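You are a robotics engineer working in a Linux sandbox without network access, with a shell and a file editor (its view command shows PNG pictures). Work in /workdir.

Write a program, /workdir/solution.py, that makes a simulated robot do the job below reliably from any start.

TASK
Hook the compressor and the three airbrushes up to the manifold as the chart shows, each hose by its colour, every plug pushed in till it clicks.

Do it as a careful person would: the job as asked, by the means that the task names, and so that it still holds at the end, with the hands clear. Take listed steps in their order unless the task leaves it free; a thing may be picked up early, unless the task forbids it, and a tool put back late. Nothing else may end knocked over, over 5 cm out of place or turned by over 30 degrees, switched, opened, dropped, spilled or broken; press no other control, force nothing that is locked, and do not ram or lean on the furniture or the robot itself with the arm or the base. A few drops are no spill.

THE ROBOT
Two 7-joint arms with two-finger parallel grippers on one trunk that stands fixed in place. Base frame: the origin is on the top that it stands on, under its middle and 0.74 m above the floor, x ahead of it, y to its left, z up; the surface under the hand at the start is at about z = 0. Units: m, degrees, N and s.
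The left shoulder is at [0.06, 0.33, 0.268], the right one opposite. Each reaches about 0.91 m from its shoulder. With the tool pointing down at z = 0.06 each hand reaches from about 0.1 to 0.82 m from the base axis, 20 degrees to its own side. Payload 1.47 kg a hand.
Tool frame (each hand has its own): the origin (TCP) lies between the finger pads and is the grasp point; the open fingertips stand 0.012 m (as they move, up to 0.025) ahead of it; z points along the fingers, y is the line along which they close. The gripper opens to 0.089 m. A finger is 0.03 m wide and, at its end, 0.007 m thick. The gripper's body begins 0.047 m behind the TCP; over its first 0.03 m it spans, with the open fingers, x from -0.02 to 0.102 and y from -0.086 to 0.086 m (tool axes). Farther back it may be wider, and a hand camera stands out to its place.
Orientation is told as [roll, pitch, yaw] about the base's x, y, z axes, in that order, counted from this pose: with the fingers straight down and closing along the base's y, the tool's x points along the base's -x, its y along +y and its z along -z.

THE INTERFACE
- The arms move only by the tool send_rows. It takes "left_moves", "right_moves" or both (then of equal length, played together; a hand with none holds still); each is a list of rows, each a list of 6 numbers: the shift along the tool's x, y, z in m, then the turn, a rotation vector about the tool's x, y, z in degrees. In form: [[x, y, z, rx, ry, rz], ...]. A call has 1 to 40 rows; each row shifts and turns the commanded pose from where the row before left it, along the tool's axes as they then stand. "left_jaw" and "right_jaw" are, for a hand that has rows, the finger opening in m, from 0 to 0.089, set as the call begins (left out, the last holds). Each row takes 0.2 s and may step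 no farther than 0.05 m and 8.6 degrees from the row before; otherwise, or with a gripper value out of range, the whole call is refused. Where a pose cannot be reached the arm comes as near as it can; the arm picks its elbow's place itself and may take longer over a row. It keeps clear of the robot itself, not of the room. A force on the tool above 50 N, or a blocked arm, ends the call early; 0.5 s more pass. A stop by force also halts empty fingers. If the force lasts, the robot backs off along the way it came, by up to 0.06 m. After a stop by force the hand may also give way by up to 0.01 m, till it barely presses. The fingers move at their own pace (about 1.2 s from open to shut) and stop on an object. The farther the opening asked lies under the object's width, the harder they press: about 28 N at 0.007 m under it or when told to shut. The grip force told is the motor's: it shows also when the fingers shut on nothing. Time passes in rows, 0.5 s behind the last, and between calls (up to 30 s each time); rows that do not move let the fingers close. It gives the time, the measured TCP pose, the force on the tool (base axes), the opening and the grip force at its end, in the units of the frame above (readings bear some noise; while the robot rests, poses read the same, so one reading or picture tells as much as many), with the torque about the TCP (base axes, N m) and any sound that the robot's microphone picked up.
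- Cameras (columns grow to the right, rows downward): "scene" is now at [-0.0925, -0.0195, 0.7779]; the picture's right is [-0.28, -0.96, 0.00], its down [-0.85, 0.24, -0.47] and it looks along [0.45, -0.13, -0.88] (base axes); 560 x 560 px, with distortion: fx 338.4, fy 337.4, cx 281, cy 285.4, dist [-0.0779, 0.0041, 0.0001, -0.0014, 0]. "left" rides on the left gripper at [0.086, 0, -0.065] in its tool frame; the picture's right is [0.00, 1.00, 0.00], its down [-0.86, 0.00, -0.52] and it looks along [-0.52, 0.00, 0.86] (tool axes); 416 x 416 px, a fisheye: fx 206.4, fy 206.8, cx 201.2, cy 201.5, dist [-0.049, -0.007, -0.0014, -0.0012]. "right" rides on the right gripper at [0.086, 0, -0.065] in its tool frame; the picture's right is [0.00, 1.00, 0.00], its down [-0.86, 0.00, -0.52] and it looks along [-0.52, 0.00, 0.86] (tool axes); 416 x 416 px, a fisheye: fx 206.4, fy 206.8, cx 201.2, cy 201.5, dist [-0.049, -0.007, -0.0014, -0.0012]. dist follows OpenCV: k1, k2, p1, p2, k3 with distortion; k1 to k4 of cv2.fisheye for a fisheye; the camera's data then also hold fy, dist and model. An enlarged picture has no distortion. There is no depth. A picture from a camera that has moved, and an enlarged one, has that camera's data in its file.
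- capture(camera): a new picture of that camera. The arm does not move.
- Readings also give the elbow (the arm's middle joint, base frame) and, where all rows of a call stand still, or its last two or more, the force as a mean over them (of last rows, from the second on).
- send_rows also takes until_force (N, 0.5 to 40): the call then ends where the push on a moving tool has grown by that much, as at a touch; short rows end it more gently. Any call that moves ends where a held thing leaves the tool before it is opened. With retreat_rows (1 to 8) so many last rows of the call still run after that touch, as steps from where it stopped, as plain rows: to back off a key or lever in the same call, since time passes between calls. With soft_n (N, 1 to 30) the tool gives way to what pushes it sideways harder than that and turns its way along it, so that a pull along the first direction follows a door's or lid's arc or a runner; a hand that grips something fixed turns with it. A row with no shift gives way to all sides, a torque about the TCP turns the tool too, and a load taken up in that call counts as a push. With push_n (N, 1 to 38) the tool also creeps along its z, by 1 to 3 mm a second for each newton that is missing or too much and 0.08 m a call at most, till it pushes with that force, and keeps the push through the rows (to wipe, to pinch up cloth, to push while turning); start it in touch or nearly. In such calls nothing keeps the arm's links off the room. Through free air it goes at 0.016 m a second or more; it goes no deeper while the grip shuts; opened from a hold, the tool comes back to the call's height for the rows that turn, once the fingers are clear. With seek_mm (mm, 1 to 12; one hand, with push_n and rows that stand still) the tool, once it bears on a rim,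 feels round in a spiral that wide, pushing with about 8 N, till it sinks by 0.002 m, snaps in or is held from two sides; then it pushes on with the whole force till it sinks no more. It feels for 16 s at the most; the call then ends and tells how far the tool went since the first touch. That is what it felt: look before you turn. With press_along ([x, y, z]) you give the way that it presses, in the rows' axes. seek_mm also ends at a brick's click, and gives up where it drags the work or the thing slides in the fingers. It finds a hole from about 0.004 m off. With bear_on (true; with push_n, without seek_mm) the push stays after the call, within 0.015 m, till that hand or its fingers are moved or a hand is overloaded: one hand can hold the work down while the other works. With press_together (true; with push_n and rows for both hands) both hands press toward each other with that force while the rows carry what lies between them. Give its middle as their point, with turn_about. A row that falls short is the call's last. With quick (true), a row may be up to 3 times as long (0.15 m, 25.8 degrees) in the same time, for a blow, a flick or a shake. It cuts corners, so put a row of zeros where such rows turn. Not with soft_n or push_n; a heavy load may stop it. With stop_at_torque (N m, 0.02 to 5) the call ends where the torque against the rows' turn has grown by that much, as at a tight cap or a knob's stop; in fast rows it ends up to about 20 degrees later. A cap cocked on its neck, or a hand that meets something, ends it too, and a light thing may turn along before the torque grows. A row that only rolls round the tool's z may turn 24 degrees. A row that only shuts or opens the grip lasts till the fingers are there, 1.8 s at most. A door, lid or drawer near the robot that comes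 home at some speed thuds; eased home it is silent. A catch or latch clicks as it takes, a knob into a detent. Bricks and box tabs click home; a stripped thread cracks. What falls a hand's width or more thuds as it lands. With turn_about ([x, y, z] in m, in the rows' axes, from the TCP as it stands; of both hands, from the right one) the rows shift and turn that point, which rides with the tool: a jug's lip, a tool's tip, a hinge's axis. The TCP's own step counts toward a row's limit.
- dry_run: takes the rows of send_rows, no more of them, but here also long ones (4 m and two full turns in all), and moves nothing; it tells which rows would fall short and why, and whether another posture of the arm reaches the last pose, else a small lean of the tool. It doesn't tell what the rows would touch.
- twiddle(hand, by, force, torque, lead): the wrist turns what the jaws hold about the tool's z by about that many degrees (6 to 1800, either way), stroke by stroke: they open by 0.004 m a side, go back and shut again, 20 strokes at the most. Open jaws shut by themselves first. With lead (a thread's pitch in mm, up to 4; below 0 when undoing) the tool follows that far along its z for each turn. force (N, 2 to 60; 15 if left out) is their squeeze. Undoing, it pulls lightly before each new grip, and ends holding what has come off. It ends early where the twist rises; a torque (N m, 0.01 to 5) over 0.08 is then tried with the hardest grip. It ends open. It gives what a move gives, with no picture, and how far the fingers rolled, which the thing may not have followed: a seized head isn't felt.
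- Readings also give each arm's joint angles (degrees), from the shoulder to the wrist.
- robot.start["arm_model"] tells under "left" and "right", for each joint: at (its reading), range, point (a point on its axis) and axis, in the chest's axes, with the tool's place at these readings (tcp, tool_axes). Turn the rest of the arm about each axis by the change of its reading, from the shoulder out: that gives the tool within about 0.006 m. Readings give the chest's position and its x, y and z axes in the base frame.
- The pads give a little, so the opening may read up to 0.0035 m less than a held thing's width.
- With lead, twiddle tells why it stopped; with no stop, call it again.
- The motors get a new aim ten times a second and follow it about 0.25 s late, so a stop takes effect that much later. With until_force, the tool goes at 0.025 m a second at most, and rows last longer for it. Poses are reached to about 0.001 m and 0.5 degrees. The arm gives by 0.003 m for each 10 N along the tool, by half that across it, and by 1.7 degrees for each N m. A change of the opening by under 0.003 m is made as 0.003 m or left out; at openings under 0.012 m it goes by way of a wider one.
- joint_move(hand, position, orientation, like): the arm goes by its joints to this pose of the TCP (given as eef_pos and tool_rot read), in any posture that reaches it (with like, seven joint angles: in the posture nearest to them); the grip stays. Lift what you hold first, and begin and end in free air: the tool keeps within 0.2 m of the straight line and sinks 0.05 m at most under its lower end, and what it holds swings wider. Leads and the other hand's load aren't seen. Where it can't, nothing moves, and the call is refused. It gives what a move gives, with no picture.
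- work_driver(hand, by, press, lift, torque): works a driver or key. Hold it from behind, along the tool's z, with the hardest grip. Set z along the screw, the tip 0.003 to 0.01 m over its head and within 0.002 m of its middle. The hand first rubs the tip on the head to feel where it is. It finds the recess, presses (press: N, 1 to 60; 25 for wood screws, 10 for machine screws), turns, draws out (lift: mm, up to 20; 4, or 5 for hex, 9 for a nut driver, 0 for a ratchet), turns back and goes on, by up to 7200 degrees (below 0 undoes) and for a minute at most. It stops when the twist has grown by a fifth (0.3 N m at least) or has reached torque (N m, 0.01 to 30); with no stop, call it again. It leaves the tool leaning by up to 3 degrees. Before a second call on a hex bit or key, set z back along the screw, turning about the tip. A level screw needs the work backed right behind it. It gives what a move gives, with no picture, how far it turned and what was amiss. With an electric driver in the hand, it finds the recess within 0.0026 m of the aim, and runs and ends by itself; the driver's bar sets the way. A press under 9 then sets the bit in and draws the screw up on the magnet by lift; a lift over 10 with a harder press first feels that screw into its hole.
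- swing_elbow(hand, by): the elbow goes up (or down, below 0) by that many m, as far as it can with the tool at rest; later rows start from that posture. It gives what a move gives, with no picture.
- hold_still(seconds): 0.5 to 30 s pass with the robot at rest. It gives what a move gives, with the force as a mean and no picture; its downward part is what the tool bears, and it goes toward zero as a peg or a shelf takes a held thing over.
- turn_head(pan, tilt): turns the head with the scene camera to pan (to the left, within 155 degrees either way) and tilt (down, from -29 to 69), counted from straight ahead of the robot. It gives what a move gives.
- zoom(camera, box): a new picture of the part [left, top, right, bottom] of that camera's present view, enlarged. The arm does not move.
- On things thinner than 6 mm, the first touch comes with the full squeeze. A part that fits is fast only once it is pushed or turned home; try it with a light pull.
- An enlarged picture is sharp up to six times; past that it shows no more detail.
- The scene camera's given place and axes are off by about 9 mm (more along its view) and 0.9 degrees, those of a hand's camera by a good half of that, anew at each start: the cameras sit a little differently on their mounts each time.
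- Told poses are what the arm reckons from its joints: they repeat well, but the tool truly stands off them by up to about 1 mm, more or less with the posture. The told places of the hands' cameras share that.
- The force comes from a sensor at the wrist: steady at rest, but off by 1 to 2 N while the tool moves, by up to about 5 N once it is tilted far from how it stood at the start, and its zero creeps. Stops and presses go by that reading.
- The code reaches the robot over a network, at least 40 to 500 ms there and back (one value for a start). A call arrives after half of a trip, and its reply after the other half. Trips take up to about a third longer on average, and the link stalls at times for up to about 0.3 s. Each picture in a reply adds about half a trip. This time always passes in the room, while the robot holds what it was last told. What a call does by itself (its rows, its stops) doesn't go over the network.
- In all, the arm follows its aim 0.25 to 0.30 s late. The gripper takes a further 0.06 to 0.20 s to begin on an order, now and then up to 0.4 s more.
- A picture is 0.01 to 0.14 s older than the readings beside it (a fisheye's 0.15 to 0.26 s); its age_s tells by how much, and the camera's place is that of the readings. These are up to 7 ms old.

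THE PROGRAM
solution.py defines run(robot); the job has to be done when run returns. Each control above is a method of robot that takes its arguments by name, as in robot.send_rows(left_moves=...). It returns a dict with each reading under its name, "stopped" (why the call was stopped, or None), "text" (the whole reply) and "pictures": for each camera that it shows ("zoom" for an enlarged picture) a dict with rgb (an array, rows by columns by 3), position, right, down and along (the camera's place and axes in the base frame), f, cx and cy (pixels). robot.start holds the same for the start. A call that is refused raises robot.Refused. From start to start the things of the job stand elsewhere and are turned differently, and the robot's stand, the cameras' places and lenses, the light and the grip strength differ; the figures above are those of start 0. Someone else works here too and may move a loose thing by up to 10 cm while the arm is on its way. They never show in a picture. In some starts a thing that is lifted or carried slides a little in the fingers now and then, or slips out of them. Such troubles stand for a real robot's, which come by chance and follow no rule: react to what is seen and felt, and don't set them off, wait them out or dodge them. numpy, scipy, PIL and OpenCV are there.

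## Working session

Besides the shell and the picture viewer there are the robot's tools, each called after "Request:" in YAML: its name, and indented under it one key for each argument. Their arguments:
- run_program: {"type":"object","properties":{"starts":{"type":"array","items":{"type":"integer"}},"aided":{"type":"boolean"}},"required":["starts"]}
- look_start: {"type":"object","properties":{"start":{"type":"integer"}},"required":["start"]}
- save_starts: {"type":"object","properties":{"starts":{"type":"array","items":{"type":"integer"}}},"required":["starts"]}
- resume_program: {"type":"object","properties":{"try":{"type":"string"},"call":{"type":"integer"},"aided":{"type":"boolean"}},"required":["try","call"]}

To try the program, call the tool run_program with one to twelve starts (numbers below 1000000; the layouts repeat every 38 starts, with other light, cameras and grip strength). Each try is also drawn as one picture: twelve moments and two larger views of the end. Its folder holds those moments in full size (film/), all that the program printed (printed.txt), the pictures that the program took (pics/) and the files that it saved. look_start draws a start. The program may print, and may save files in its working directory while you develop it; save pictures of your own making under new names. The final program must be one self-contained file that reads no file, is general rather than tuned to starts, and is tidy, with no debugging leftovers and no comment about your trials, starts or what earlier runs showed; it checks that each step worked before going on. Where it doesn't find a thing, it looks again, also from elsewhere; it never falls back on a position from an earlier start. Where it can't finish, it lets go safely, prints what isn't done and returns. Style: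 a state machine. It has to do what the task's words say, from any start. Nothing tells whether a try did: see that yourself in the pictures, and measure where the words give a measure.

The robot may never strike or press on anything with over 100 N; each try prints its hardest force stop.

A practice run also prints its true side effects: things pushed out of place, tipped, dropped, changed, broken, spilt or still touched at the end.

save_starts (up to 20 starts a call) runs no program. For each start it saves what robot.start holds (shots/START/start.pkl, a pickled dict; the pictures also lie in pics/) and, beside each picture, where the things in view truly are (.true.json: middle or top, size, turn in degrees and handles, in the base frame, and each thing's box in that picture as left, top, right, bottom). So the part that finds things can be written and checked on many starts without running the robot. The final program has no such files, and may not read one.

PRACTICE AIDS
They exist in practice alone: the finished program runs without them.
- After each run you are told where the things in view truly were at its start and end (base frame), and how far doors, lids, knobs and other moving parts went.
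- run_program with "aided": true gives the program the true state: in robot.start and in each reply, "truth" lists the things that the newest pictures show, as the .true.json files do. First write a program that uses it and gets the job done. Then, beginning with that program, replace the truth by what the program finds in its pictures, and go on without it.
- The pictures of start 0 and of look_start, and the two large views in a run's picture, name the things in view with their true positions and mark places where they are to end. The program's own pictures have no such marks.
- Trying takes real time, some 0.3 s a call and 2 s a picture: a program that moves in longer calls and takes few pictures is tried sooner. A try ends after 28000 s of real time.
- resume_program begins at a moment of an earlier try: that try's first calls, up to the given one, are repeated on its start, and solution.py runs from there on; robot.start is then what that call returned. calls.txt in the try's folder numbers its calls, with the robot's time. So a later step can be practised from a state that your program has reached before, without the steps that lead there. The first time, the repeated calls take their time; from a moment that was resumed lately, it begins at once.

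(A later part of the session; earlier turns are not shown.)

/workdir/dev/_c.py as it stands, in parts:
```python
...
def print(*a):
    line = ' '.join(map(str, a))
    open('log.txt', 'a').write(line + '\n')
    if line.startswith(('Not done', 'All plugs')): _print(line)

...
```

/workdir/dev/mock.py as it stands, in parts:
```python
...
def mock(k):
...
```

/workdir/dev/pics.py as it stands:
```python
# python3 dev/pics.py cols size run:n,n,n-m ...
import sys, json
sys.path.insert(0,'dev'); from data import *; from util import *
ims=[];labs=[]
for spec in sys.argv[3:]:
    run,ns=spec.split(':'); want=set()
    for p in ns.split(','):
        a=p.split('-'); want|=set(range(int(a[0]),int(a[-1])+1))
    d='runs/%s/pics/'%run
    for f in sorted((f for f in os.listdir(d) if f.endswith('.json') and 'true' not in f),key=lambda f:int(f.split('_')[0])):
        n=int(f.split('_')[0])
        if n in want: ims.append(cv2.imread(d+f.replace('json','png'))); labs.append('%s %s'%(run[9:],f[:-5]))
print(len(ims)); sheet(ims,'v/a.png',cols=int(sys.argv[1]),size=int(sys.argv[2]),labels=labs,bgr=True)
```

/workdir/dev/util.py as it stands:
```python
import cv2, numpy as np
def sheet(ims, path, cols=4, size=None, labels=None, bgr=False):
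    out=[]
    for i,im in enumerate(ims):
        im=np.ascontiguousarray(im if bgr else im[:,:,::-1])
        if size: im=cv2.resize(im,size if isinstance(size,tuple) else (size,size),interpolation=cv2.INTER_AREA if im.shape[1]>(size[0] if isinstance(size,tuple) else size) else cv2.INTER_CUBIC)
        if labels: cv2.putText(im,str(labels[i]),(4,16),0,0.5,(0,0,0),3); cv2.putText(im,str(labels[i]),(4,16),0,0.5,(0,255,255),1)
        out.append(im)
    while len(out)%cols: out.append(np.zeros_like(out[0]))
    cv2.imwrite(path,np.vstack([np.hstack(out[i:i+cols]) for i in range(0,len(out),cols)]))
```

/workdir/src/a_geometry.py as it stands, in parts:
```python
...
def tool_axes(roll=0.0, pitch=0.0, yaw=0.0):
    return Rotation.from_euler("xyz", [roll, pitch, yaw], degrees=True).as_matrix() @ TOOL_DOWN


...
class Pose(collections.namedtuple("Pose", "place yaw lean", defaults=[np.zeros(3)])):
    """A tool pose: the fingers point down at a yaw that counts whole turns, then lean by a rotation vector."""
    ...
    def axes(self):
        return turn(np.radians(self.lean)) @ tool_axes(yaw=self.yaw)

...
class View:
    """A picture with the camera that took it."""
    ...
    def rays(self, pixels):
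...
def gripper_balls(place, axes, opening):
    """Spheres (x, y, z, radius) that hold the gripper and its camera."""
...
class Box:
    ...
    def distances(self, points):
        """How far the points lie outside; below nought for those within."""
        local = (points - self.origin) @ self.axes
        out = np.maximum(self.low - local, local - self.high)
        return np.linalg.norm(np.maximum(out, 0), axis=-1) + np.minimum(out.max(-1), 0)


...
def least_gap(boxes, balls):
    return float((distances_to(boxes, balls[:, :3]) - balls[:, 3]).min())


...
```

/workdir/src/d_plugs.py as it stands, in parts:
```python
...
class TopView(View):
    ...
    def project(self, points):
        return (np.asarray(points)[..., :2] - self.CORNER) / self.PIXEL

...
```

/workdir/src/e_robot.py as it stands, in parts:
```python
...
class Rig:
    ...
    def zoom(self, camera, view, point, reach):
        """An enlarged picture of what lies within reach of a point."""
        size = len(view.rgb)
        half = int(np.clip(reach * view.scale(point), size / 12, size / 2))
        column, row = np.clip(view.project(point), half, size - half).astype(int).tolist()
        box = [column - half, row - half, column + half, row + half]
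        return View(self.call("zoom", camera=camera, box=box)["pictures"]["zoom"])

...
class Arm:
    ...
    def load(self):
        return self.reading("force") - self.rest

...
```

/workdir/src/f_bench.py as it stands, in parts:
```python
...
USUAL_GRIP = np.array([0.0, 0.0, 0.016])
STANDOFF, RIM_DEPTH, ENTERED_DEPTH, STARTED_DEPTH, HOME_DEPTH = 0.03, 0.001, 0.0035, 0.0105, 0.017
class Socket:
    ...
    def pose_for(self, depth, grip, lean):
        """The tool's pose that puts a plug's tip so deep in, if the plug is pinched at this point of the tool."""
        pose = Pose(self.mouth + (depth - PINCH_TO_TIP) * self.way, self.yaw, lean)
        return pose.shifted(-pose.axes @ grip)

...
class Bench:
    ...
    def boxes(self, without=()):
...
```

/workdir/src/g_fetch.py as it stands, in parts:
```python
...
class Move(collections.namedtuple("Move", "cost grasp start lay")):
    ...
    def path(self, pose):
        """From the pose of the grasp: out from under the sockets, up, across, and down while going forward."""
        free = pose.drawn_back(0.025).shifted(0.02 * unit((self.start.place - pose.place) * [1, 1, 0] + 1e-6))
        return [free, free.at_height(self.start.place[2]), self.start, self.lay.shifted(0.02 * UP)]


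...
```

```bash
cd /workdir && ls runs/033_start12/pics | grep png | tr '\n' ' ' | cut -c1-1800; python - <<'EOF'
import json,glob
for f in sorted(glob.glob('/workdir/runs/033_start12/pics/*_zoom.json'))[40:110]:
    j=json.load(open(f))
    if j['position'][2]<.5: print(f[-14:],[round(x,2) for x in j['position']])
EOF
```

```text
000_left.png 000_right.png 000_scene.png 005_zoom.png 011_zoom.png 016_scene.png 017_zoom.png 018_zoom.png 019_zoom.png 020_zoom.png 026_zoom.png 027_zoom.png 028_zoom.png 029_zoom.png 038_zoom.png 039_zoom.png 040_zoom.png 044_zoom.png 045_zoom.png 046_scene.png 047_zoom.png 048_zoom.png 049_zoom.png 050_zoom.png 051_zoom.png 052_zoom.png 053_zoom.png 054_zoom.png 055_zoom.png 057_zoom.png 065_zoom.png 079_scene.png 080_zoom.png 081_zoom.png 082_zoom.png 083_zoom.png 084_zoom.png 085_zoom.png 086_zoom.png 087_zoom.png 088_zoom.png 090_zoom.png 097_zoom.png 1031_scene.png 1032_zoom.png 1033_zoom.png 1034_zoom.png 1035_zoom.png 1036_zoom.png 1037_zoom.png 1038_zoom.png 1039_zoom.png 1040_zoom.png 1041_zoom.png 1045_zoom.png 1055_zoom.png 1071_scene.png 1072_zoom.png 1073_zoom.png 1074_zoom.png 1075_zoom.png 1076_zoom.png 1077_zoom.png 1078_zoom.png 1079_zoom.png 1080_zoom.png 1081_zoom.png 1108_scene.png 1109_zoom.png 1110_zoom.png 1111_zoom.png 1112_zoom.png 1113_zoom.png 1114_zoom.png 1115_zoom.png 1116_zoom.png 1117_zoom.png 1118_zoom.png 1124_zoom.png 1133_zoom.png 1150_scene.png 1151_zoom.png 1152_zoom.png 1153_zoom.png 1154_zoom.png 1155_zoom.png 1156_zoom.png 1157_zoom.png 1158_zoom.png 1159_zoom.png 1160_zoom.png 116_scene.png 117_zoom.png 1187_scene.png 1188_zoom.png 1189_zoom.png 118_zoom.png 1190_zoom.png 1191_zoom.png 1192_zoom.png 1193_zoom.png 1194_zoom.png 1195_zoom.png 1196_zoom.png 1197_zoom.png 119_zoom.png 1203_zoom.png 120_zoom.png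 1211_zoom.png 121_zoom.png 1227_scene.png 1228_zoom.png 1229_zoom.png 122_zoom.png 1230_zoom.png 1231_zoom.png 1232_zoom.png 1233_zoom.png 1234_zoom.png 1235_zoom.png 1236_zoom.png 1237_zoom.png 123_zoom.png 124_zoom.png 125_zoom.png 1264_scene.png 1265_zoom.png 1266_zoom.png 1267_zoom.png 1268_zoom.png 1269_zoom.png 126_zo
1036_zoom.json [0.33, -0.43, 0.35]
1037_zoom.json [0.33, -0.43, 0.35]
1038_zoom.json [0.33, -0.43, 0.35]
1039_zoom.json [0.33, -0.43, 0.35]
1040_zoom.json [0.33, -0.43, 0.35]
1041_zoom.json [0.33, -0.43, 0.35]
1045_zoom.json [0.29, -0.37, 0.18]
1055_zoom.json [0.22, -0.17, 0.18]
1076_zoom.json [0.33, -0.43, 0.35]
1077_zoom.json [0.33, -0.43, 0.35]
1078_zoom.json [0.33, -0.43, 0.35]
1079_zoom.json [0.33, -0.43, 0.35]
1080_zoom.json [0.33, -0.43, 0.35]
1081_zoom.json [0.33, -0.43, 0.35]
1113_zoom.json [0.33, -0.43, 0.35]
1114_zoom.json [0.33, -0.43, 0.35]
1115_zoom.json [0.33, -0.43, 0.35]
1116_zoom.json [0.33, -0.43, 0.35]
1117_zoom.json [0.33, -0.43, 0.35]
1118_zoom.json [0.33, -0.43, 0.35]
1124_zoom.json [0.21, -0.2, 0.18]
1133_zoom.json [0.22, -0.17, 0.17]
1155_zoom.json [0.33, -0.43, 0.36]
1156_zoom.json [0.33, -0.43, 0.36]
1157_zoom.json [0.33, -0.43, 0.36]
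1158_zoom.json [0.33, -0.43, 0.36]
1159_zoom.json [0.33, -0.43, 0.36]
1160_zoom.json [0.33, -0.43, 0.36]
1192_zoom.json [0.33, -0.43, 0.35]
1193_zoom.json [0.33, -0.43, 0.35]
1194_zoom.json [0.33, -0.43, 0.35]
1195_zoom.json [0.33, -0.43, 0.35]
1196_zoom.json [0.33, -0.43, 0.35]
1197_zoom.json [0.33, -0.43, 0.35]
1203_zoom.json [0.2, -0.18, 0.18]
1211_zoom.json [0.22, -0.17, 0.18]
/121_zoom.json [0.33, -0.43, 0.36]
/122_zoom.json [0.33, -0.43, 0.36]
1232_zoom.json [0.33, -0.43, 0.35]
1233_zoom.json [0.33, -0.43, 0.35]
1234_zoom.json [0.33, -0.43, 0.35]
1235_zoom.json [0.33, -0.43, 0.35]
1236_zoom.json [0.33, -0.43, 0.35]
1237_zoom.json [0.33, -0.43, 0.35]
/123_zoom.json [0.33, -0.43, 0.36]
```

```bash
cd /workdir && python - <<'EOF'
import json,glob,os
c=[l.split() for l in open('runs/033_start12/calls.txt')]
print(' '.join('%s:%s:%s'%(l[0],l[1],l[3][:5]) for l in c if 590<float(l[1])<660))
fs=sorted(glob.glob('runs/033_start12/pics/*.json'),key=lambda f:int(os.path.basename(f).split('_')[0]))
print([ (os.path.basename(f)[:-5], round(json.load(open(f))['position'][2],2)) for f in fs if 'true' not in f and 290<int(os.path.basename(f).split('_')[0])<380])
EOF
```

```text
348:592.7:send_ 349:593.1:zoom 350:596.0:send_ 351:598.9:send_ 352:600.6:send_ 353:606.5:send_ 354:612.4:send_ 355:618.3:send_ 356:619.8:joint 357:623.9:send_ 358:625.2:send_ 359:626.5:send_ 360:626.8:zoom 361:629.2:send_ 362:630.9:send_ 363:632.4:send_ 364:634.1:send_ 365:635.6:send_ 366:636.8:send_ 367:638.5:send_ 368:640.0:send_ 369:641.5:send_ 370:642.9:send_ 371:644.4:send_ 372:645.9:send_ 373:647.2:send_ 374:649.0:send_ 375:652.3:send_ 376:659.0:send_
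[('309_scene', 0.78), ('310_zoom', 0.78), ('311_zoom', 0.78), ('312_zoom', 0.78), ('313_zoom', 0.78), ('314_zoom', 0.35), ('315_zoom', 0.35), ('316_zoom', 0.35), ('317_zoom', 0.35), ('318_zoom', 0.35), ('319_zoom', 0.35), ('355_scene', 0.78), ('356_zoom', 0.78), ('357_zoom', 0.78), ('358_zoom', 0.78), ('359_zoom', 0.78), ('360_zoom', 0.35), ('361_zoom', 0.35), ('362_zoom', 0.35), ('363_zoom', 0.35), ('364_zoom', 0.35), ('365_zoom', 0.35), ('377_scene', 0.78), ('378_zoom', 0.78), ('379_zoom', 0.78)]
```

```bash
cd /workdir && cat dev/tops.py; python - <<'EOF'
import json,glob,os
fs=sorted(glob.glob('runs/033_start12/pics/*.json'),key=lambda f:int(os.path.basename(f).split('_')[0]))
print([ (os.path.basename(f)[:-5], round(json.load(open(f))['position'][2],2)) for f in fs if 'true' not in f and 378<int(os.path.basename(f).split('_')[0])<720 and (json.load(open(f))['position'][2]<.3 or 'scene' in f)])
EOF
```

```text
# top views of every inspect of a run: python3 dev/tops.py run [first last]
import sys, json
sys.path.insert(0,'dev'); from data import *; from util import *
program(globals())
d='runs/%s/pics/'%sys.argv[1]
fs=sorted((f for f in os.listdir(d) if f.endswith('.json')),key=lambda f:int(f.split('_')[0]))
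def view(f):
    j=json.load(open(d+f)); j['rgb']=cv2.imread(d+f.replace('json','png'))[:,:,::-1]; return View(j)
groups=[];cur=[]
for f in fs:
    j=json.load(open(d+f))
    if 'zoom' in f and j['position'][2]>.7 and j['f']<1500: cur.append(f)
    else:
        if len(cur)>=3: groups.append(cur[-3:])
        cur=[]
if len(cur)>=3: groups.append(cur[-3:])
a,b=(int(sys.argv[2]),int(sys.argv[3])) if len(sys.argv)>2 else (0,99)
ims=[];labs=[]
X,Y=np.meshgrid(np.arange(.62,.04,-.0022),np.arange(.5,-.68,-.0022),indexing='ij'); pts=np.dstack([X,Y,0*X+.004])
for i,g in list(enumerate(groups))[a:b]:
    im=np.zeros(X.shape+(3,),np.uint8)
    for f in g:
        v=view(f); m=v.covers(pts); im[m]=sample(np.ascontiguousarray(v.rgb),v.project(pts))[m]
    for x in (.2,.3,.4):
        for y in np.arange(-.6,.5,.1): cv2.circle(im,(int((.5-y)/.0022),int((.62-x)/.0022)),2 if abs(y)<.01 else 1,(0,0,0),-1)
    ims.append(im); labs.append('%d @%s'%(i,g[0][:-10]))
print(len(groups)); sheet(ims,'v/a.png',cols=3,labels=labs)
[('391_zoom', 0.18), ('403_zoom', 0.14), ('424_scene', 0.78), ('440_zoom', 0.18), ('457_scene', 0.78), ('472_zoom', 0.18), ('483_zoom', 0.14), ('508_scene', 0.78), ('541_scene', 0.78), ('556_zoom', 0.18), ('573_scene', 0.78), ('588_zoom', 0.18), ('597_zoom', 0.13), ('600_zoom', 0.12), ('620_scene', 0.78), ('636_zoom', 0.16), ('653_scene', 0.78), ('668_zoom', 0.18), ('678_zoom', 0.14), ('701_scene', 0.78)]
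```

```bash
cd /workdir && python dev/pics.py 3 440 033_start12:403,425,426,597,600,621
```

```text
6
```

View /workdir/v/a.png

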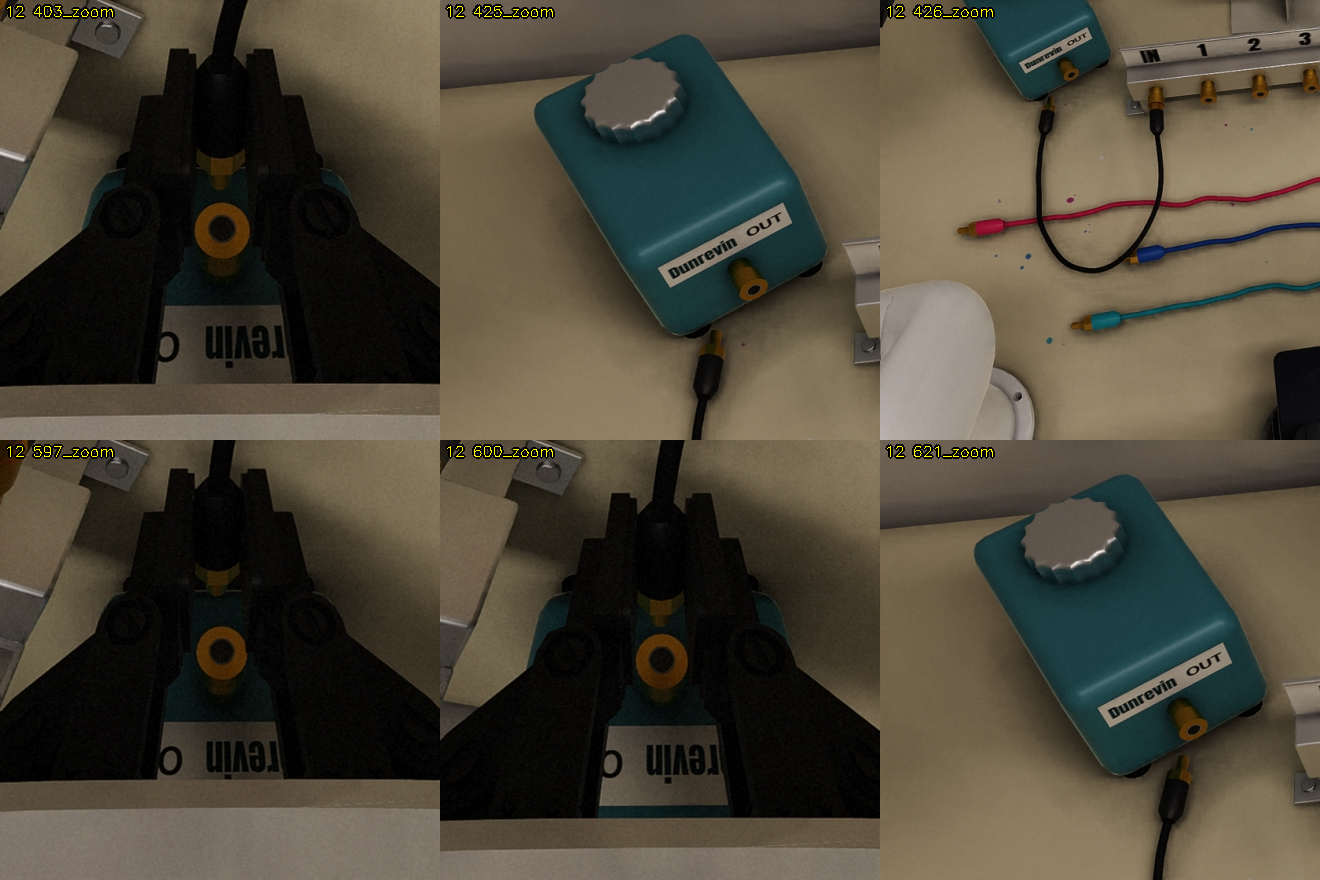

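```bash
cd /workdir && cat > solution.py <<'EOF'
def run(robot):
    r = robot.start
    print(r["left_eef_pos"], r["left_force"], r["left_width"])
    z = robot.zoom(camera="left", box=[150, 170, 260, 280])
    for t in z.get("truth", []):
        if "black hose plug" in t["name"] or "compr" in t["name"]: print(t["name"], t["centre"], t.get("tilt"))
EOF
```

```text
(no output)
```

Request:
resume_program:
  try: "runs/033_start12"
  call: 363
  aided: true

```text
start 12: the program ran to its end; ended at 633 s after 1 calls; force stops 1, the hardest at 50 N; side effects: air black hose a is still touched; picture: runs/034_start12/film.png
truly, at the start (base frame, m): black airbrush hose middle [0.33, 0.125, 0.004]; black hose plug middle [0.314, 0.348, 0.007], turned 4.0 degrees; black hose plug middle [0.346, -0.097, 0.007], turned 4.0 degrees; pink airbrush hose middle [0.279, 0.04, 0.004]; pink hose plug middle [0.273, 0.338, 0.007], turned 1.0 degrees; pink hose plug middle [0.287, -0.258, 0.007], turned 1.0 degrees; blue airbrush hose middle [0.241, -0.134, 0.004]; blue hose plug middle [0.217, 0.163, 0.007], turned 5.0 degrees; blue hose plug middle [0.266, -0.431, 0.007], turned 5.0 degrees; teal airbrush hose middle [0.166, -0.134, 0.003]; teal hose plug middle [0.151, 0.209, 0.007], turned 2.0 degrees; teal hose plug middle [0.181, -0.476, 0.007], turned 2.0 degrees; pink airbrush middle [0.418, -0.17, 0.103], turned -90.0 degrees; hook-up chart middle [0.564, -0.158, 0.188], turned -93.0 degrees; blue airbrush middle [0.418, -0.255, 0.103], turned -90.0 degrees; teal airbrush middle [0.418, -0.34, 0.103], turned -90.0 degrees
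truly, at the end (base frame, m): black airbrush hose middle [0.27, 0.17, 0.03]; black hose plug middle [0.402, 0.217, 0.052], turned 112.0 degrees; black hose plug middle [0.364, 0.135, 0.055], turned 90.0 degrees; pink airbrush hose middle [0.279, 0.04, 0.004]; pink hose plug middle [0.273, 0.338, 0.007], turned 1.0 degrees; pink hose plug middle [0.287, -0.258, 0.007], turned 2.0 degrees; blue airbrush hose middle [0.239, -0.135, 0.004]; blue hose plug middle [0.217, 0.163, 0.007], turned 4.0 degrees; blue hose plug middle [0.266, -0.431, 0.007], turned 5.0 degrees; teal airbrush hose middle [0.166, -0.134, 0.003]; teal hose plug middle [0.151, 0.209, 0.007], turned 2.0 degrees; teal hose plug middle [0.181, -0.476, 0.007], turned 2.0 degrees; bench compressor middle [0.515, 0.279, 0.061], turned -61.0 degrees; teal airbrush middle [0.418, -0.34, 0.103], turned -90.0 degrees; blue airbrush middle [0.418, -0.255, 0.103], turned -90.0 degrees; pink airbrush middle [0.418, -0.17, 0.103], turned -90.0 degrees
[0.3923, 0.2124, 0.0703] [-35.1, -14.1, 11.3] 0.0148
black hose plug [0.402, 0.217, 0.052] 92
black hose plug [0.364, 0.135, 0.055] 90
bench compressor [0.515, 0.279, 0.061] 0
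```

Request:
resume_program:
  try: "runs/033_start12"
  call: 370
  aided: true

```text
start 12: the program ran to its end; ended at 644 s after 1 calls; force stops 0; side effects: air black hose a is still touched; picture: runs/035_start12/film.png
truly, at the start (base frame, m): black airbrush hose middle [0.33, 0.125, 0.004]; black hose plug middle [0.314, 0.348, 0.007], turned 4.0 degrees; black hose plug middle [0.346, -0.097, 0.007], turned 4.0 degrees; pink airbrush hose middle [0.279, 0.04, 0.004]; pink hose plug middle [0.273, 0.338, 0.007], turned 1.0 degrees; pink hose plug middle [0.287, -0.258, 0.007], turned 1.0 degrees; blue airbrush hose middle [0.241, -0.134, 0.004]; blue hose plug middle [0.217, 0.163, 0.007], turned 5.0 degrees; blue hose plug middle [0.266, -0.431, 0.007], turned 5.0 degrees; teal airbrush hose middle [0.166, -0.134, 0.003]; teal hose plug middle [0.151, 0.209, 0.007], turned 2.0 degrees; teal hose plug middle [0.181, -0.476, 0.007], turned 2.0 degrees; pink airbrush middle [0.418, -0.17, 0.103], turned -90.0 degrees; hook-up chart middle [0.564, -0.158, 0.188], turned -93.0 degrees; blue airbrush middle [0.418, -0.255, 0.103], turned -90.0 degrees; teal airbrush middle [0.418, -0.34, 0.103], turned -90.0 degrees
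truly, at the end (base frame, m): black airbrush hose middle [0.275, 0.173, 0.035]; black hose plug middle [0.41, 0.222, 0.061], turned 118.0 degrees; black hose plug middle [0.364, 0.135, 0.055], turned 90.0 degrees; pink airbrush hose middle [0.279, 0.04, 0.004]; pink hose plug middle [0.273, 0.338, 0.007], turned 1.0 degrees; pink hose plug middle [0.287, -0.258, 0.007], turned 2.0 degrees; blue airbrush hose middle [0.239, -0.135, 0.004]; blue hose plug middle [0.217, 0.163, 0.007], turned 4.0 degrees; blue hose plug middle [0.266, -0.431, 0.007], turned 5.0 degrees; teal airbrush hose middle [0.166, -0.134, 0.003]; teal hose plug middle [0.151, 0.209, 0.007], turned 2.0 degrees; teal hose plug middle [0.181, -0.476, 0.007], turned 2.0 degrees; bench compressor middle [0.515, 0.279, 0.061], turned -61.0 degrees; teal airbrush middle [0.418, -0.34, 0.103], turned -90.0 degrees; blue airbrush middle [0.418, -0.255, 0.103], turned -90.0 degrees; pink airbrush middle [0.418, -0.17, 0.103], turned -90.0 degrees
[0.4011, 0.2169, 0.0795] [-8.1, -4.6, 1.2] 0.0148
black hose plug [0.41, 0.222, 0.061] 90
black hose plug [0.364, 0.135, 0.055] 90
bench compressor [0.515, 0.279, 0.061] 0
```

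```bash
cd /workdir && ls runs/034_start12 runs/034_start12/film runs/034_start12/pics | head -50; cat dev/mock.py | head -50
```

```text
runs/034_start12:
calls.txt
film
film.png
pics
printed.txt
solution.py

runs/034_start12/film:
00_0s.png
01_22s.png
02_55s.png
03_81s.png
04_106s.png
05_139s.png
06_199s.png
07_249s.png
08_314s.png
09_388s.png
10_538s.png
11_633s.png

runs/034_start12/pics:
413_zoom.json
413_zoom.png
import sys, time; sys.path.insert(0,'dev')
exec(open('dev/t_geo.py').read().split("if __name__=='__main__':\n  ims=[]\n  for k in (0,1,6,16)")[0])
_p=print; exec(open('dev/debug.py').read()); print=_p
np.set_printoptions(precision=2,suppress=True)
from multiprocessing import Pool
class R: pass
def put(rig,h,p,j=None,w=.03):
    a=rig.arms[h]; j=a.chain.postures(p.place,p.yaw,p.axes)[0][1] if j is None else j
    rig.readings.update({h+'_eef_pos':p.place,h+'_tool_rot':tool_angles(p.axes),h+'_joint angles':j,h+'_width':w})
def mock(k):
    P=load(k); F=scene_fix(P); B=P['B']; C=P['C']; yaw=C['yaw']+90; S=np.array(C['centre'])-.095*heading(yaw); S[2]=.055
    r=R(); r.start=start(k); job=Job(r); rig=job.rig; rig.scene=View(P['scene'])
    tm=np.array([[B[0]-.043,B[1]+d,.055] for d in (.39,.33,.27,.21)]); ta=np.array([[B[0]-.043,B[1]+d,.093] for d in (.085,0,-.085)])
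    job.bench=b=Bench(tm,ta,[TEAL,PINK,BLUE],[PINK,BLUE,TEAL],tm[0]+[.1,.03,0]); b.outlet=Socket('compressor',S,yaw,BLACK,'left',1); rig.boxes=b.boxes()
    for h in rig.arms: put(rig,h,PARKS[h])
    job.views,job.plugs=[],[]; job.add_views([View(P[n]).moved(*F) for n in 'LR'])
    return job
```

View /workdir/runs/034_start12/film.png

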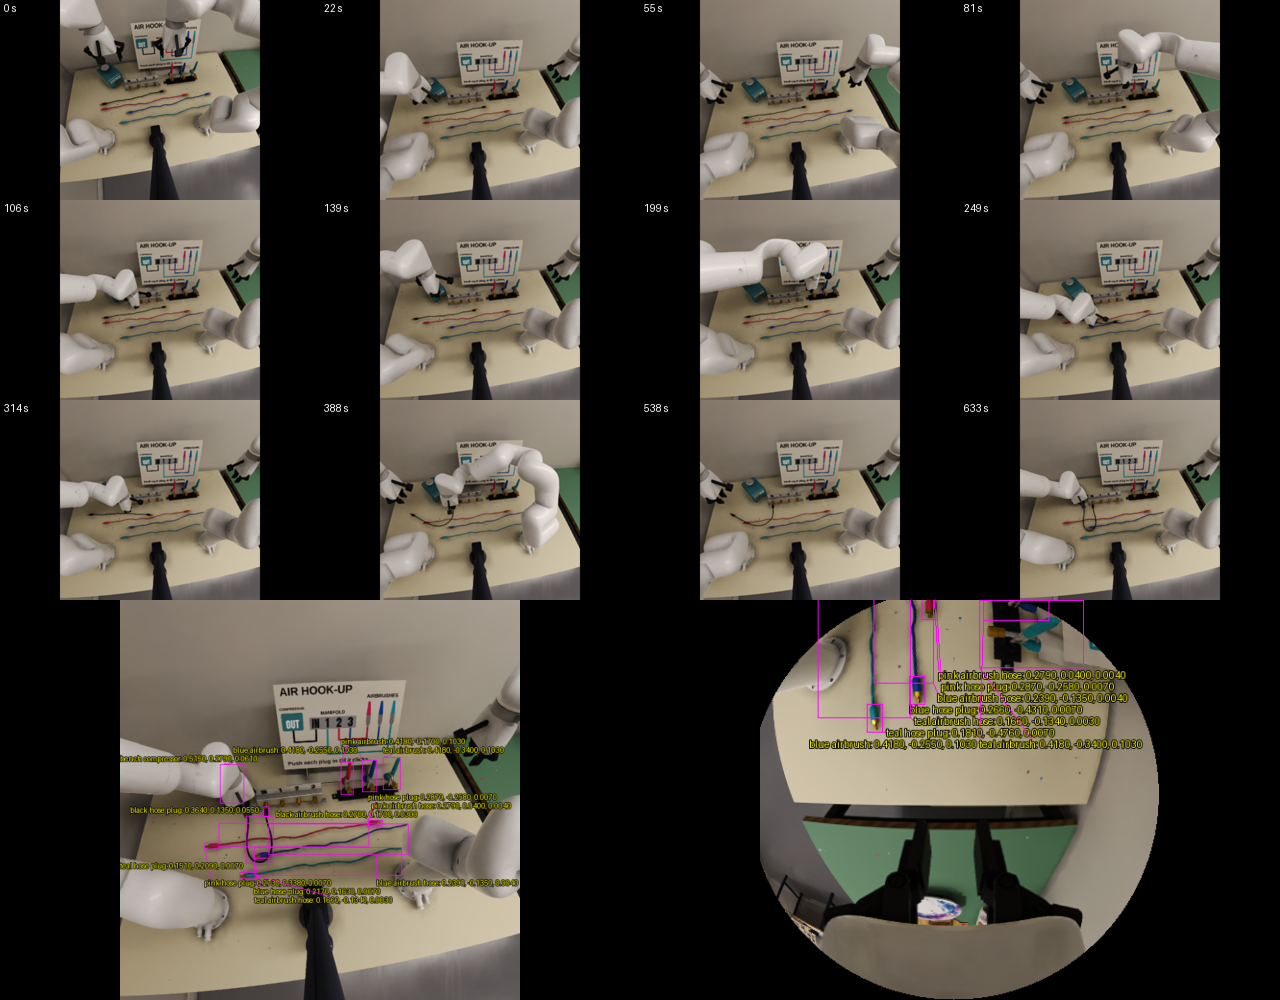

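```bash
cd /workdir && cat > dev/t_x.py <<'EOF'
exec(open('dev/mock.py').read())
job=mock(12); b=job.bench; np.set_printoptions(precision=4,suppress=True)
print('outlet',b.outlet.mouth,b.outlet.yaw,'manifold',b.manifold)
for name,p in (('contact',Pose(np.array([.3923,.2124,.0703]),29.)),('second',Pose(np.array([.4011,.2169,.0795]),29.)),('home0',b.outlet.pose_for(HOME_DEPTH,USUAL_GRIP,np.zeros(3))),('home-8',b.outlet.pose_for(HOME_DEPTH,USUAL_GRIP,-8*b.outlet.way))):
    balls=gripper_balls(p.place,p.axes,.0148); print(name,p.place)
    for i,box in enumerate(b.boxes(without=[b.outlet])):
        d=box.distances(balls[:,:3])-balls[:,3]
        if d.min()<.03: print('   box',i,round(d.min(),4),'ball',balls[d.argmin()])
for d in np.arange(-.03,.02,.006):
    print(round(d,3),[round(least_gap(b.boxes(without=[b.outlet]),gripper_balls(p.place,p.axes,.0148)),4) for p in (b.outlet.pose_for(d,USUAL_GRIP,r*b.outlet.way) for r in (0,-8,-15))])
EOF
python dev/t_x.py; python dev/pics.py 2 600 034_start12:413 033_start12:403
```

```text
outlet [0.4422 0.2185 0.055 ] 35.0 manifold [0.375 0.045 0.055]
contact [0.3923 0.2124 0.0703]
   box 1 0.0215 ball [0.3958 0.1876 0.0953 0.009 ]
   box 2 0.0122 ball [0.4164 0.1876 0.1063 0.009 ]
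second [0.4011 0.2169 0.0795]
   box 1 0.027 ball [0.4002 0.1999 0.0815 0.007 ]
   box 2 0.0141 ball [0.4094 0.1833 0.1155 0.009 ]
home0 [0.4266 0.2076 0.071 ]
   box 1 0.0167 ball [0.4275 0.1907 0.073  0.007 ]
   box 2 0.0003 ball [0.4384 0.1751 0.107  0.009 ]
   box 4 0.0134 ball [0.4381 0.1912 0.171  0.036 ]
   box 11 0.023 ball [0.4206 0.2319 0.096  0.009 ]
home-8 [0.4253 0.2094 0.0708]
   box 1 0.0189 ball [0.426  0.1928 0.0749 0.007 ]
   box 2 0.007 ball [0.4341 0.1813 0.1112 0.009 ]
   box 4 0.0251 ball [0.4408 0.1873 0.1373 0.02  ]
   box 11 0.023 ball [0.4174 0.2364 0.0924 0.009 ]
-0.03 [-0.002, 0.0024, 0.0021]
-0.024 [-0.0057, 0.0002, 0.0027]
-0.018 [-0.006, -0.0007, 0.002]
-0.012 [-0.0055, 0.0017, 0.0041]
-0.006 [-0.0057, 0.0003, 0.0065]
-0.0 [-0.006, -0.0005, 0.0061]
0.006 [-0.0055, 0.0017, 0.0079]
0.012 [-0.003, 0.0045, 0.0108]
0.018 [0.0011, 0.0075, 0.0139]
2
```

View /workdir/v/a.png

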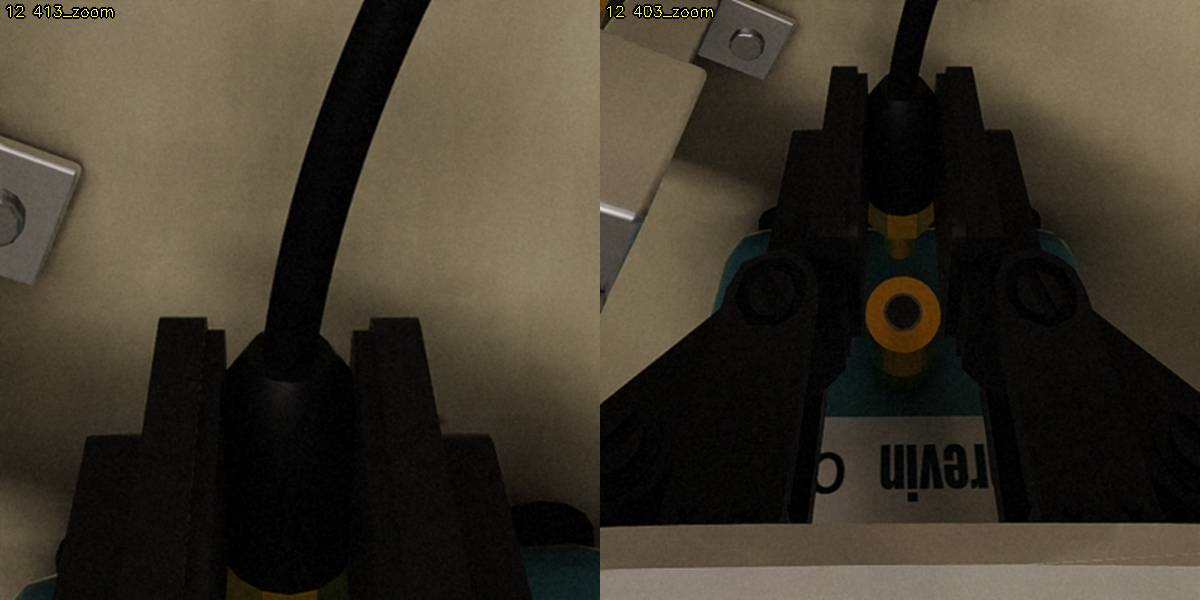

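```bash
cd /workdir && cat > solution.py <<'EOF'
import numpy as np
def run(robot):
    r = robot.hold_still(seconds=0.5)
    F, T, p = (np.array(r["left_" + k]) for k in ("force", "torque", "eef_pos"))
    print(p, r["left_tool_rot"], F, T, "nearest point of line", p + np.cross(F, T) / (F @ F))
    robot.turn_head(pan=20, tilt=55)
    robot.zoom(camera="scene", box=[200, 200, 340, 340])
    robot.zoom(camera="left", box=[60, 180, 260, 380])
EOF
```

```text
(no output)
```

Request:
resume_program:
  try: "runs/033_start12"
  call: 363

```text
start 12: the program ran to its end; ended at 637 s after 4 calls; force stops 0; side effects: air black hose a is still touched; picture: runs/036_start12/film.png
truly, at the start (base frame, m): black airbrush hose middle [0.33, 0.125, 0.004]; black hose plug middle [0.314, 0.348, 0.007], turned 4.0 degrees; black hose plug middle [0.346, -0.097, 0.007], turned 4.0 degrees; pink airbrush hose middle [0.279, 0.04, 0.004]; pink hose plug middle [0.273, 0.338, 0.007], turned 1.0 degrees; pink hose plug middle [0.287, -0.258, 0.007], turned 1.0 degrees; blue airbrush hose middle [0.241, -0.134, 0.004]; blue hose plug middle [0.217, 0.163, 0.007], turned 5.0 degrees; blue hose plug middle [0.266, -0.431, 0.007], turned 5.0 degrees; teal airbrush hose middle [0.166, -0.134, 0.003]; teal hose plug middle [0.151, 0.209, 0.007], turned 2.0 degrees; teal hose plug middle [0.181, -0.476, 0.007], turned 2.0 degrees; pink airbrush middle [0.418, -0.17, 0.103], turned -90.0 degrees; hook-up chart middle [0.564, -0.158, 0.188], turned -93.0 degrees; blue airbrush middle [0.418, -0.255, 0.103], turned -90.0 degrees; teal airbrush middle [0.418, -0.34, 0.103], turned -90.0 degrees
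truly, at the end (base frame, m): black airbrush hose middle [0.27, 0.17, 0.03]; black hose plug middle [0.402, 0.217, 0.052], turned 112.0 degrees; black hose plug middle [0.364, 0.135, 0.055], turned 90.0 degrees; pink airbrush hose middle [0.279, 0.04, 0.004]; pink hose plug middle [0.273, 0.338, 0.007], turned 1.0 degrees; pink hose plug middle [0.287, -0.258, 0.007], turned 2.0 degrees; blue airbrush hose middle [0.239, -0.135, 0.004]; blue hose plug middle [0.217, 0.163, 0.007], turned 4.0 degrees; blue hose plug middle [0.266, -0.431, 0.007], turned 5.0 degrees; teal airbrush hose middle [0.166, -0.134, 0.003]; teal hose plug middle [0.151, 0.209, 0.007], turned 2.0 degrees; teal hose plug middle [0.181, -0.476, 0.007], turned 2.0 degrees; bench compressor middle [0.515, 0.279, 0.061], turned -61.0 degrees; teal airbrush middle [0.418, -0.34, 0.103], turned -90.0 degrees; blue airbrush middle [0.418, -0.255, 0.103], turned -90.0 degrees; pink airbrush middle [0.418, -0.17, 0.103], turned -90.0 degrees
[0.3923 0.2124 0.0703] [-0.5, -1.7, 23.4] [-34.8 -13.8  11.2] [ 0.01 -1.87 -2.04] nearest point of line [0.42445362 0.16597976 0.11300951]
```

```bash
cd /workdir && ls runs/036_start12/pics; cat > dev/t_x.py <<'EOF'
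exec(open('dev/mock.py').read())
from util import *
job=mock(12); b=job.bench
def draw(v,k=1.5):
    im=cv2.resize(v.rgb,None,fx=k,fy=k,interpolation=cv2.INTER_CUBIC)
    for box in b.boxes()[1:3]:
        c=np.array(list(itertools.product(*zip(box.low,box.high))))@box.axes.T+box.origin
        for i,j in itertools.combinations(range(8),2):
            if bin(i^j).count('1')==1:
                for q in v.project(np.linspace(c[i],c[j],30)): cv2.circle(im,tuple(int(x) for x in (q+.5)*k),1,(0,255,0),-1)
    return im
ims=[draw(View(pic('033_start12',n))) for n in (26,17)]
for f in sorted(glob.glob('runs/036_start12/pics/*zoom.png')): ims.append(cv2.imread(f)[:,:,::-1])
sheet(ims,'v/a.png',cols=2,size=640)
EOF
python dev/t_x.py
```

```text
416_zoom.json
416_zoom.png
417_zoom.json
417_zoom.png
```

View /workdir/v/a.png

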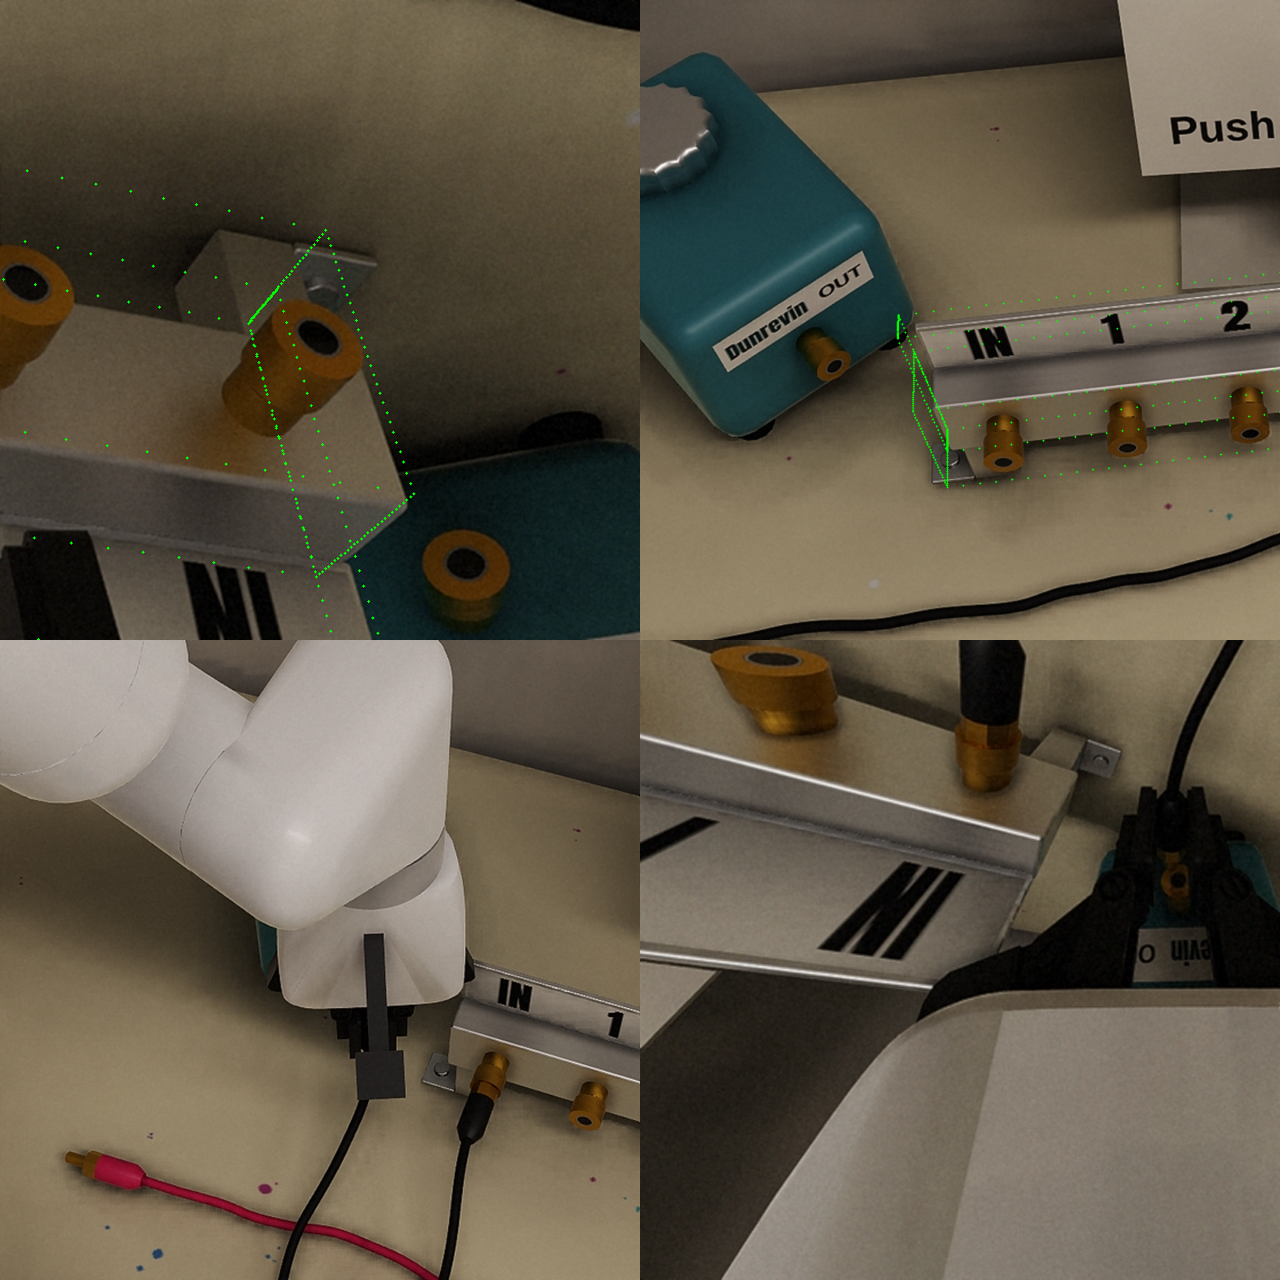

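```bash
cd /workdir && cat > dev/t_x.py <<'EOF'
exec(open('dev/mock.py').read())
from util import *
np.set_printoptions(precision=4)
v=View(pic('036_start12',417)); k=len(v.rgb)/640
P=np.array([.3923,.2124,.0703]); A=tool_axes(-.5,-1.7,23.4)
def plane(px,axis,val,frame=np.eye(3),origin=np.zeros(3)):
    r=v.rays(np.array(px,float)*k)@frame; o=(v.place-origin)@frame
    return o+r*((val-o[axis])/r[...,axis])[...,None]
print('mouth IN (true .375 .135)',plane([(350,108)],2,.055+.009))
print('top front edge',plane([(0,98),(400,197)],2,.073))
print('plate foot',plane([(0,148),(390,237)],2,.073))
for x in (.421,.425,.43): print('plate top at x',x,plane([(2,308),(298,346)],0,x))
for x in (.008,.012): print('knuckle at x',x,plane([(278,380),(281,365),(295,348),(330,332),(420,305),(445,270)],0,x,A,P).round(4).tolist())
EOF
python dev/t_x.py
```

```text
mouth IN (true .375 .135) [[0.3747 0.1405 0.064 ]]
top front edge [[0.4025 0.0545 0.073 ]
 [0.4009 0.1637 0.073 ]]
plate foot [[0.4285 0.0416 0.073 ]
 [0.4299 0.1633 0.073 ]]
plate top at x 0.421 [[0.421  0.095  0.1103]
 [0.421  0.1553 0.1105]]
plate top at x 0.425 [[0.425  0.092  0.1095]
 [0.425  0.1544 0.1097]]
plate top at x 0.43 [[0.43   0.0882 0.1085]
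 [0.43   0.1534 0.1087]]
knuckle at x 0.008 [[0.008, -0.0551, -0.0485], [0.008, -0.0564, -0.0462], [0.008, -0.0556, -0.0433], [0.008, -0.0493, -0.0404], [0.008, -0.0293, -0.0348], [0.008, -0.0252, -0.0262]]
knuckle at x 0.012 [[0.012, -0.0522, -0.0493], [0.012, -0.0535, -0.0471], [0.012, -0.0527, -0.0444], [0.012, -0.0468, -0.0416], [0.012, -0.0278, -0.0363], [0.012, -0.0239, -0.0281]]
```

```bash
cd /workdir && cat > solution.py <<'EOF'
import numpy as np
def run(robot):
    r = robot.start
    print({k: r[k] for k in r if k.startswith("left") and "elbow" in k or "joint" in k or "rot" in k or "pos" in k and "chest" not in k})
    print([l for l in r["text"].splitlines() if "reach" in l or "short" in l or "row" in l][:3])
    for row in ([0, 0, -0.12, 0, 0, 0], [0, 0, -0.01, 0, 0, 0], [0.05, 0, -0.02, 0, 0, 0], [0, 0.05, -0.02, 0, 0, 0], [-0.05, 0, -0.02, 0, 0, 0], [0, -0.05, -0.02, 0, 0, 0]):
        d = robot.dry_run(left_moves=[row])
        print(row, d["text"][:330].replace("\n", " | "), [k for k in d if k not in r])
    robot.capture(camera="scene")
EOF
```

```text
(no output)
```

Request:
resume_program:
  try: "runs/033_start13"
  call: 456

```text
start 13: the program ran to its end; ended at 865 s after 7 calls; force stops 0; side effects: none; picture: runs/037_start13/film.png
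truly, at the start (base frame, m): black airbrush hose middle [0.415, -0.03, 0.004]; black hose plug middle [0.401, 0.193, 0.007], turned 4.0 degrees; black hose plug middle [0.43, -0.253, 0.007], turned 4.0 degrees; pink airbrush hose middle [0.351, -0.187, 0.005]; pink hose plug middle [0.173, 0.032, 0.007], turned 59.0 degrees; pink hose plug middle [0.413, -0.468, 0.007], turned 3.0 degrees; blue airbrush hose middle [0.394, -0.04, 0.008]; blue hose plug middle [0.345, 0.251, 0.008], turned 3.0 degrees; blue hose plug middle [0.366, -0.324, 0.008], turned -30.0 degrees; teal airbrush hose middle [0.325, -0.004, 0.003]; teal hose plug middle [0.389, 0.331, 0.007], turned -3.0 degrees; teal hose plug middle [0.257, -0.338, 0.007], turned -12.0 degrees; pink airbrush middle [0.518, -0.22, 0.103], turned -90.0 degrees; blue airbrush middle [0.518, -0.305, 0.103], turned -90.0 degrees; bench compressor middle [0.628, 0.178, 0.061], turned -72.0 degrees; teal airbrush middle [0.518, -0.39, 0.103], turned -90.0 degrees
truly, at the end (base frame, m): black airbrush hose middle [0.332, 0.191, 0.024]; black hose plug middle [0.382, 0.362, 0.008], turned -40.0 degrees; black hose plug middle [0.464, 0.085, 0.055], turned -91.0 degrees; pink airbrush hose middle [0.346, -0.225, 0.014]; pink hose plug middle [0.464, -0.035, 0.054], turned -85.0 degrees; pink hose plug middle [0.43, -0.484, 0.007], turned 29.0 degrees; blue airbrush hose middle [0.316, -0.257, 0.016]; blue hose plug middle [0.464, -0.095, 0.055], turned 92.0 degrees; blue hose plug middle [0.405, -0.488, 0.008], turned -131.0 degrees; teal airbrush hose middle [0.207, -0.251, 0.006]; teal hose plug middle [0.169, 0.072, 0.007], turned 163.0 degrees; teal hose plug middle [0.293, -0.576, 0.007], turned 1.0 degrees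; teal airbrush middle [0.518, -0.39, 0.103], turned -90.0 degrees; blue airbrush middle [0.518, -0.305, 0.103], turned -90.0 degrees; pink airbrush middle [0.518, -0.22, 0.103], turned -90.0 degrees
{'left_eef_pos': [0.1618, -0.1811, 0.0711], 'left_tool_rot': [0.3, -0.1, 120.8], 'left_joint angles': [62.6, 22.9, 16.9, 115.8, -9.2, 42.6, 25.8], 'left_elbow': [0.1199, 0.1811, 0.518], 'right_eef_pos': [0.3306, -0.519, 0.2905], 'right_tool_rot': [-0.1, 0.0, -89.8], 'right_joint angles': [-36.0, -29.1, 0.9, 133.8, 0.4, 75.3, -125.5], "left joints allow a turn about the tool's z of": [230.0, 0.0]}
['left hand out of reach, approached as far as the arm can: row 1 (row 1: the arm would meet the other arm; short by 0.005 m and 0.0 degrees)']
[0, 0, -0.12, 0, 0, 0] left hand would fall short: row 1 (row 1: the arm would meet the other arm; short by 0.12 m and 0.0 degrees; no clear posture reaches the last pose from here; it does with the tool turned by [-15.0, 4.0, 0.0] degrees about the base axes) ['left hand would fall short']
[0, 0, -0.01, 0, 0, 0] left hand would fall short: row 1 (row 1: the arm would meet the other arm; short by 0.01 m and 0.0 degrees; no clear posture reaches the last pose from here; it does with the tool turned by [-13.0, -8.0, 0.0] degrees about the base axes) ['left hand would fall short']
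[0.05, 0, -0.02, 0, 0, 0] left hand would fall short: row 1 (row 1: the arm would meet the other arm; short by 0.054 m and 0.0 degrees; no clear posture reaches the last pose from here; it does with the tool turned by [-15.0, 4.0, 0.0] degrees about the base axes) ['left hand would fall short']
[0, 0.05, -0.02, 0, 0, 0] left hand would fall short: row 1 (row 1: the arm would meet the other arm; short by 0.054 m and 0.0 degrees; no clear posture reaches the last pose from here; it does with the tool turned by [-15.0, 4.0, 0.0] degrees about the base axes) ['left hand would fall short']
[-0.05, 0, -0.02, 0, 0, 0] every row is in reach ['every row is in reach']
[0, -0.05, -0.02, 0, 0, 0] every row is in reach ['every row is in reach']
```

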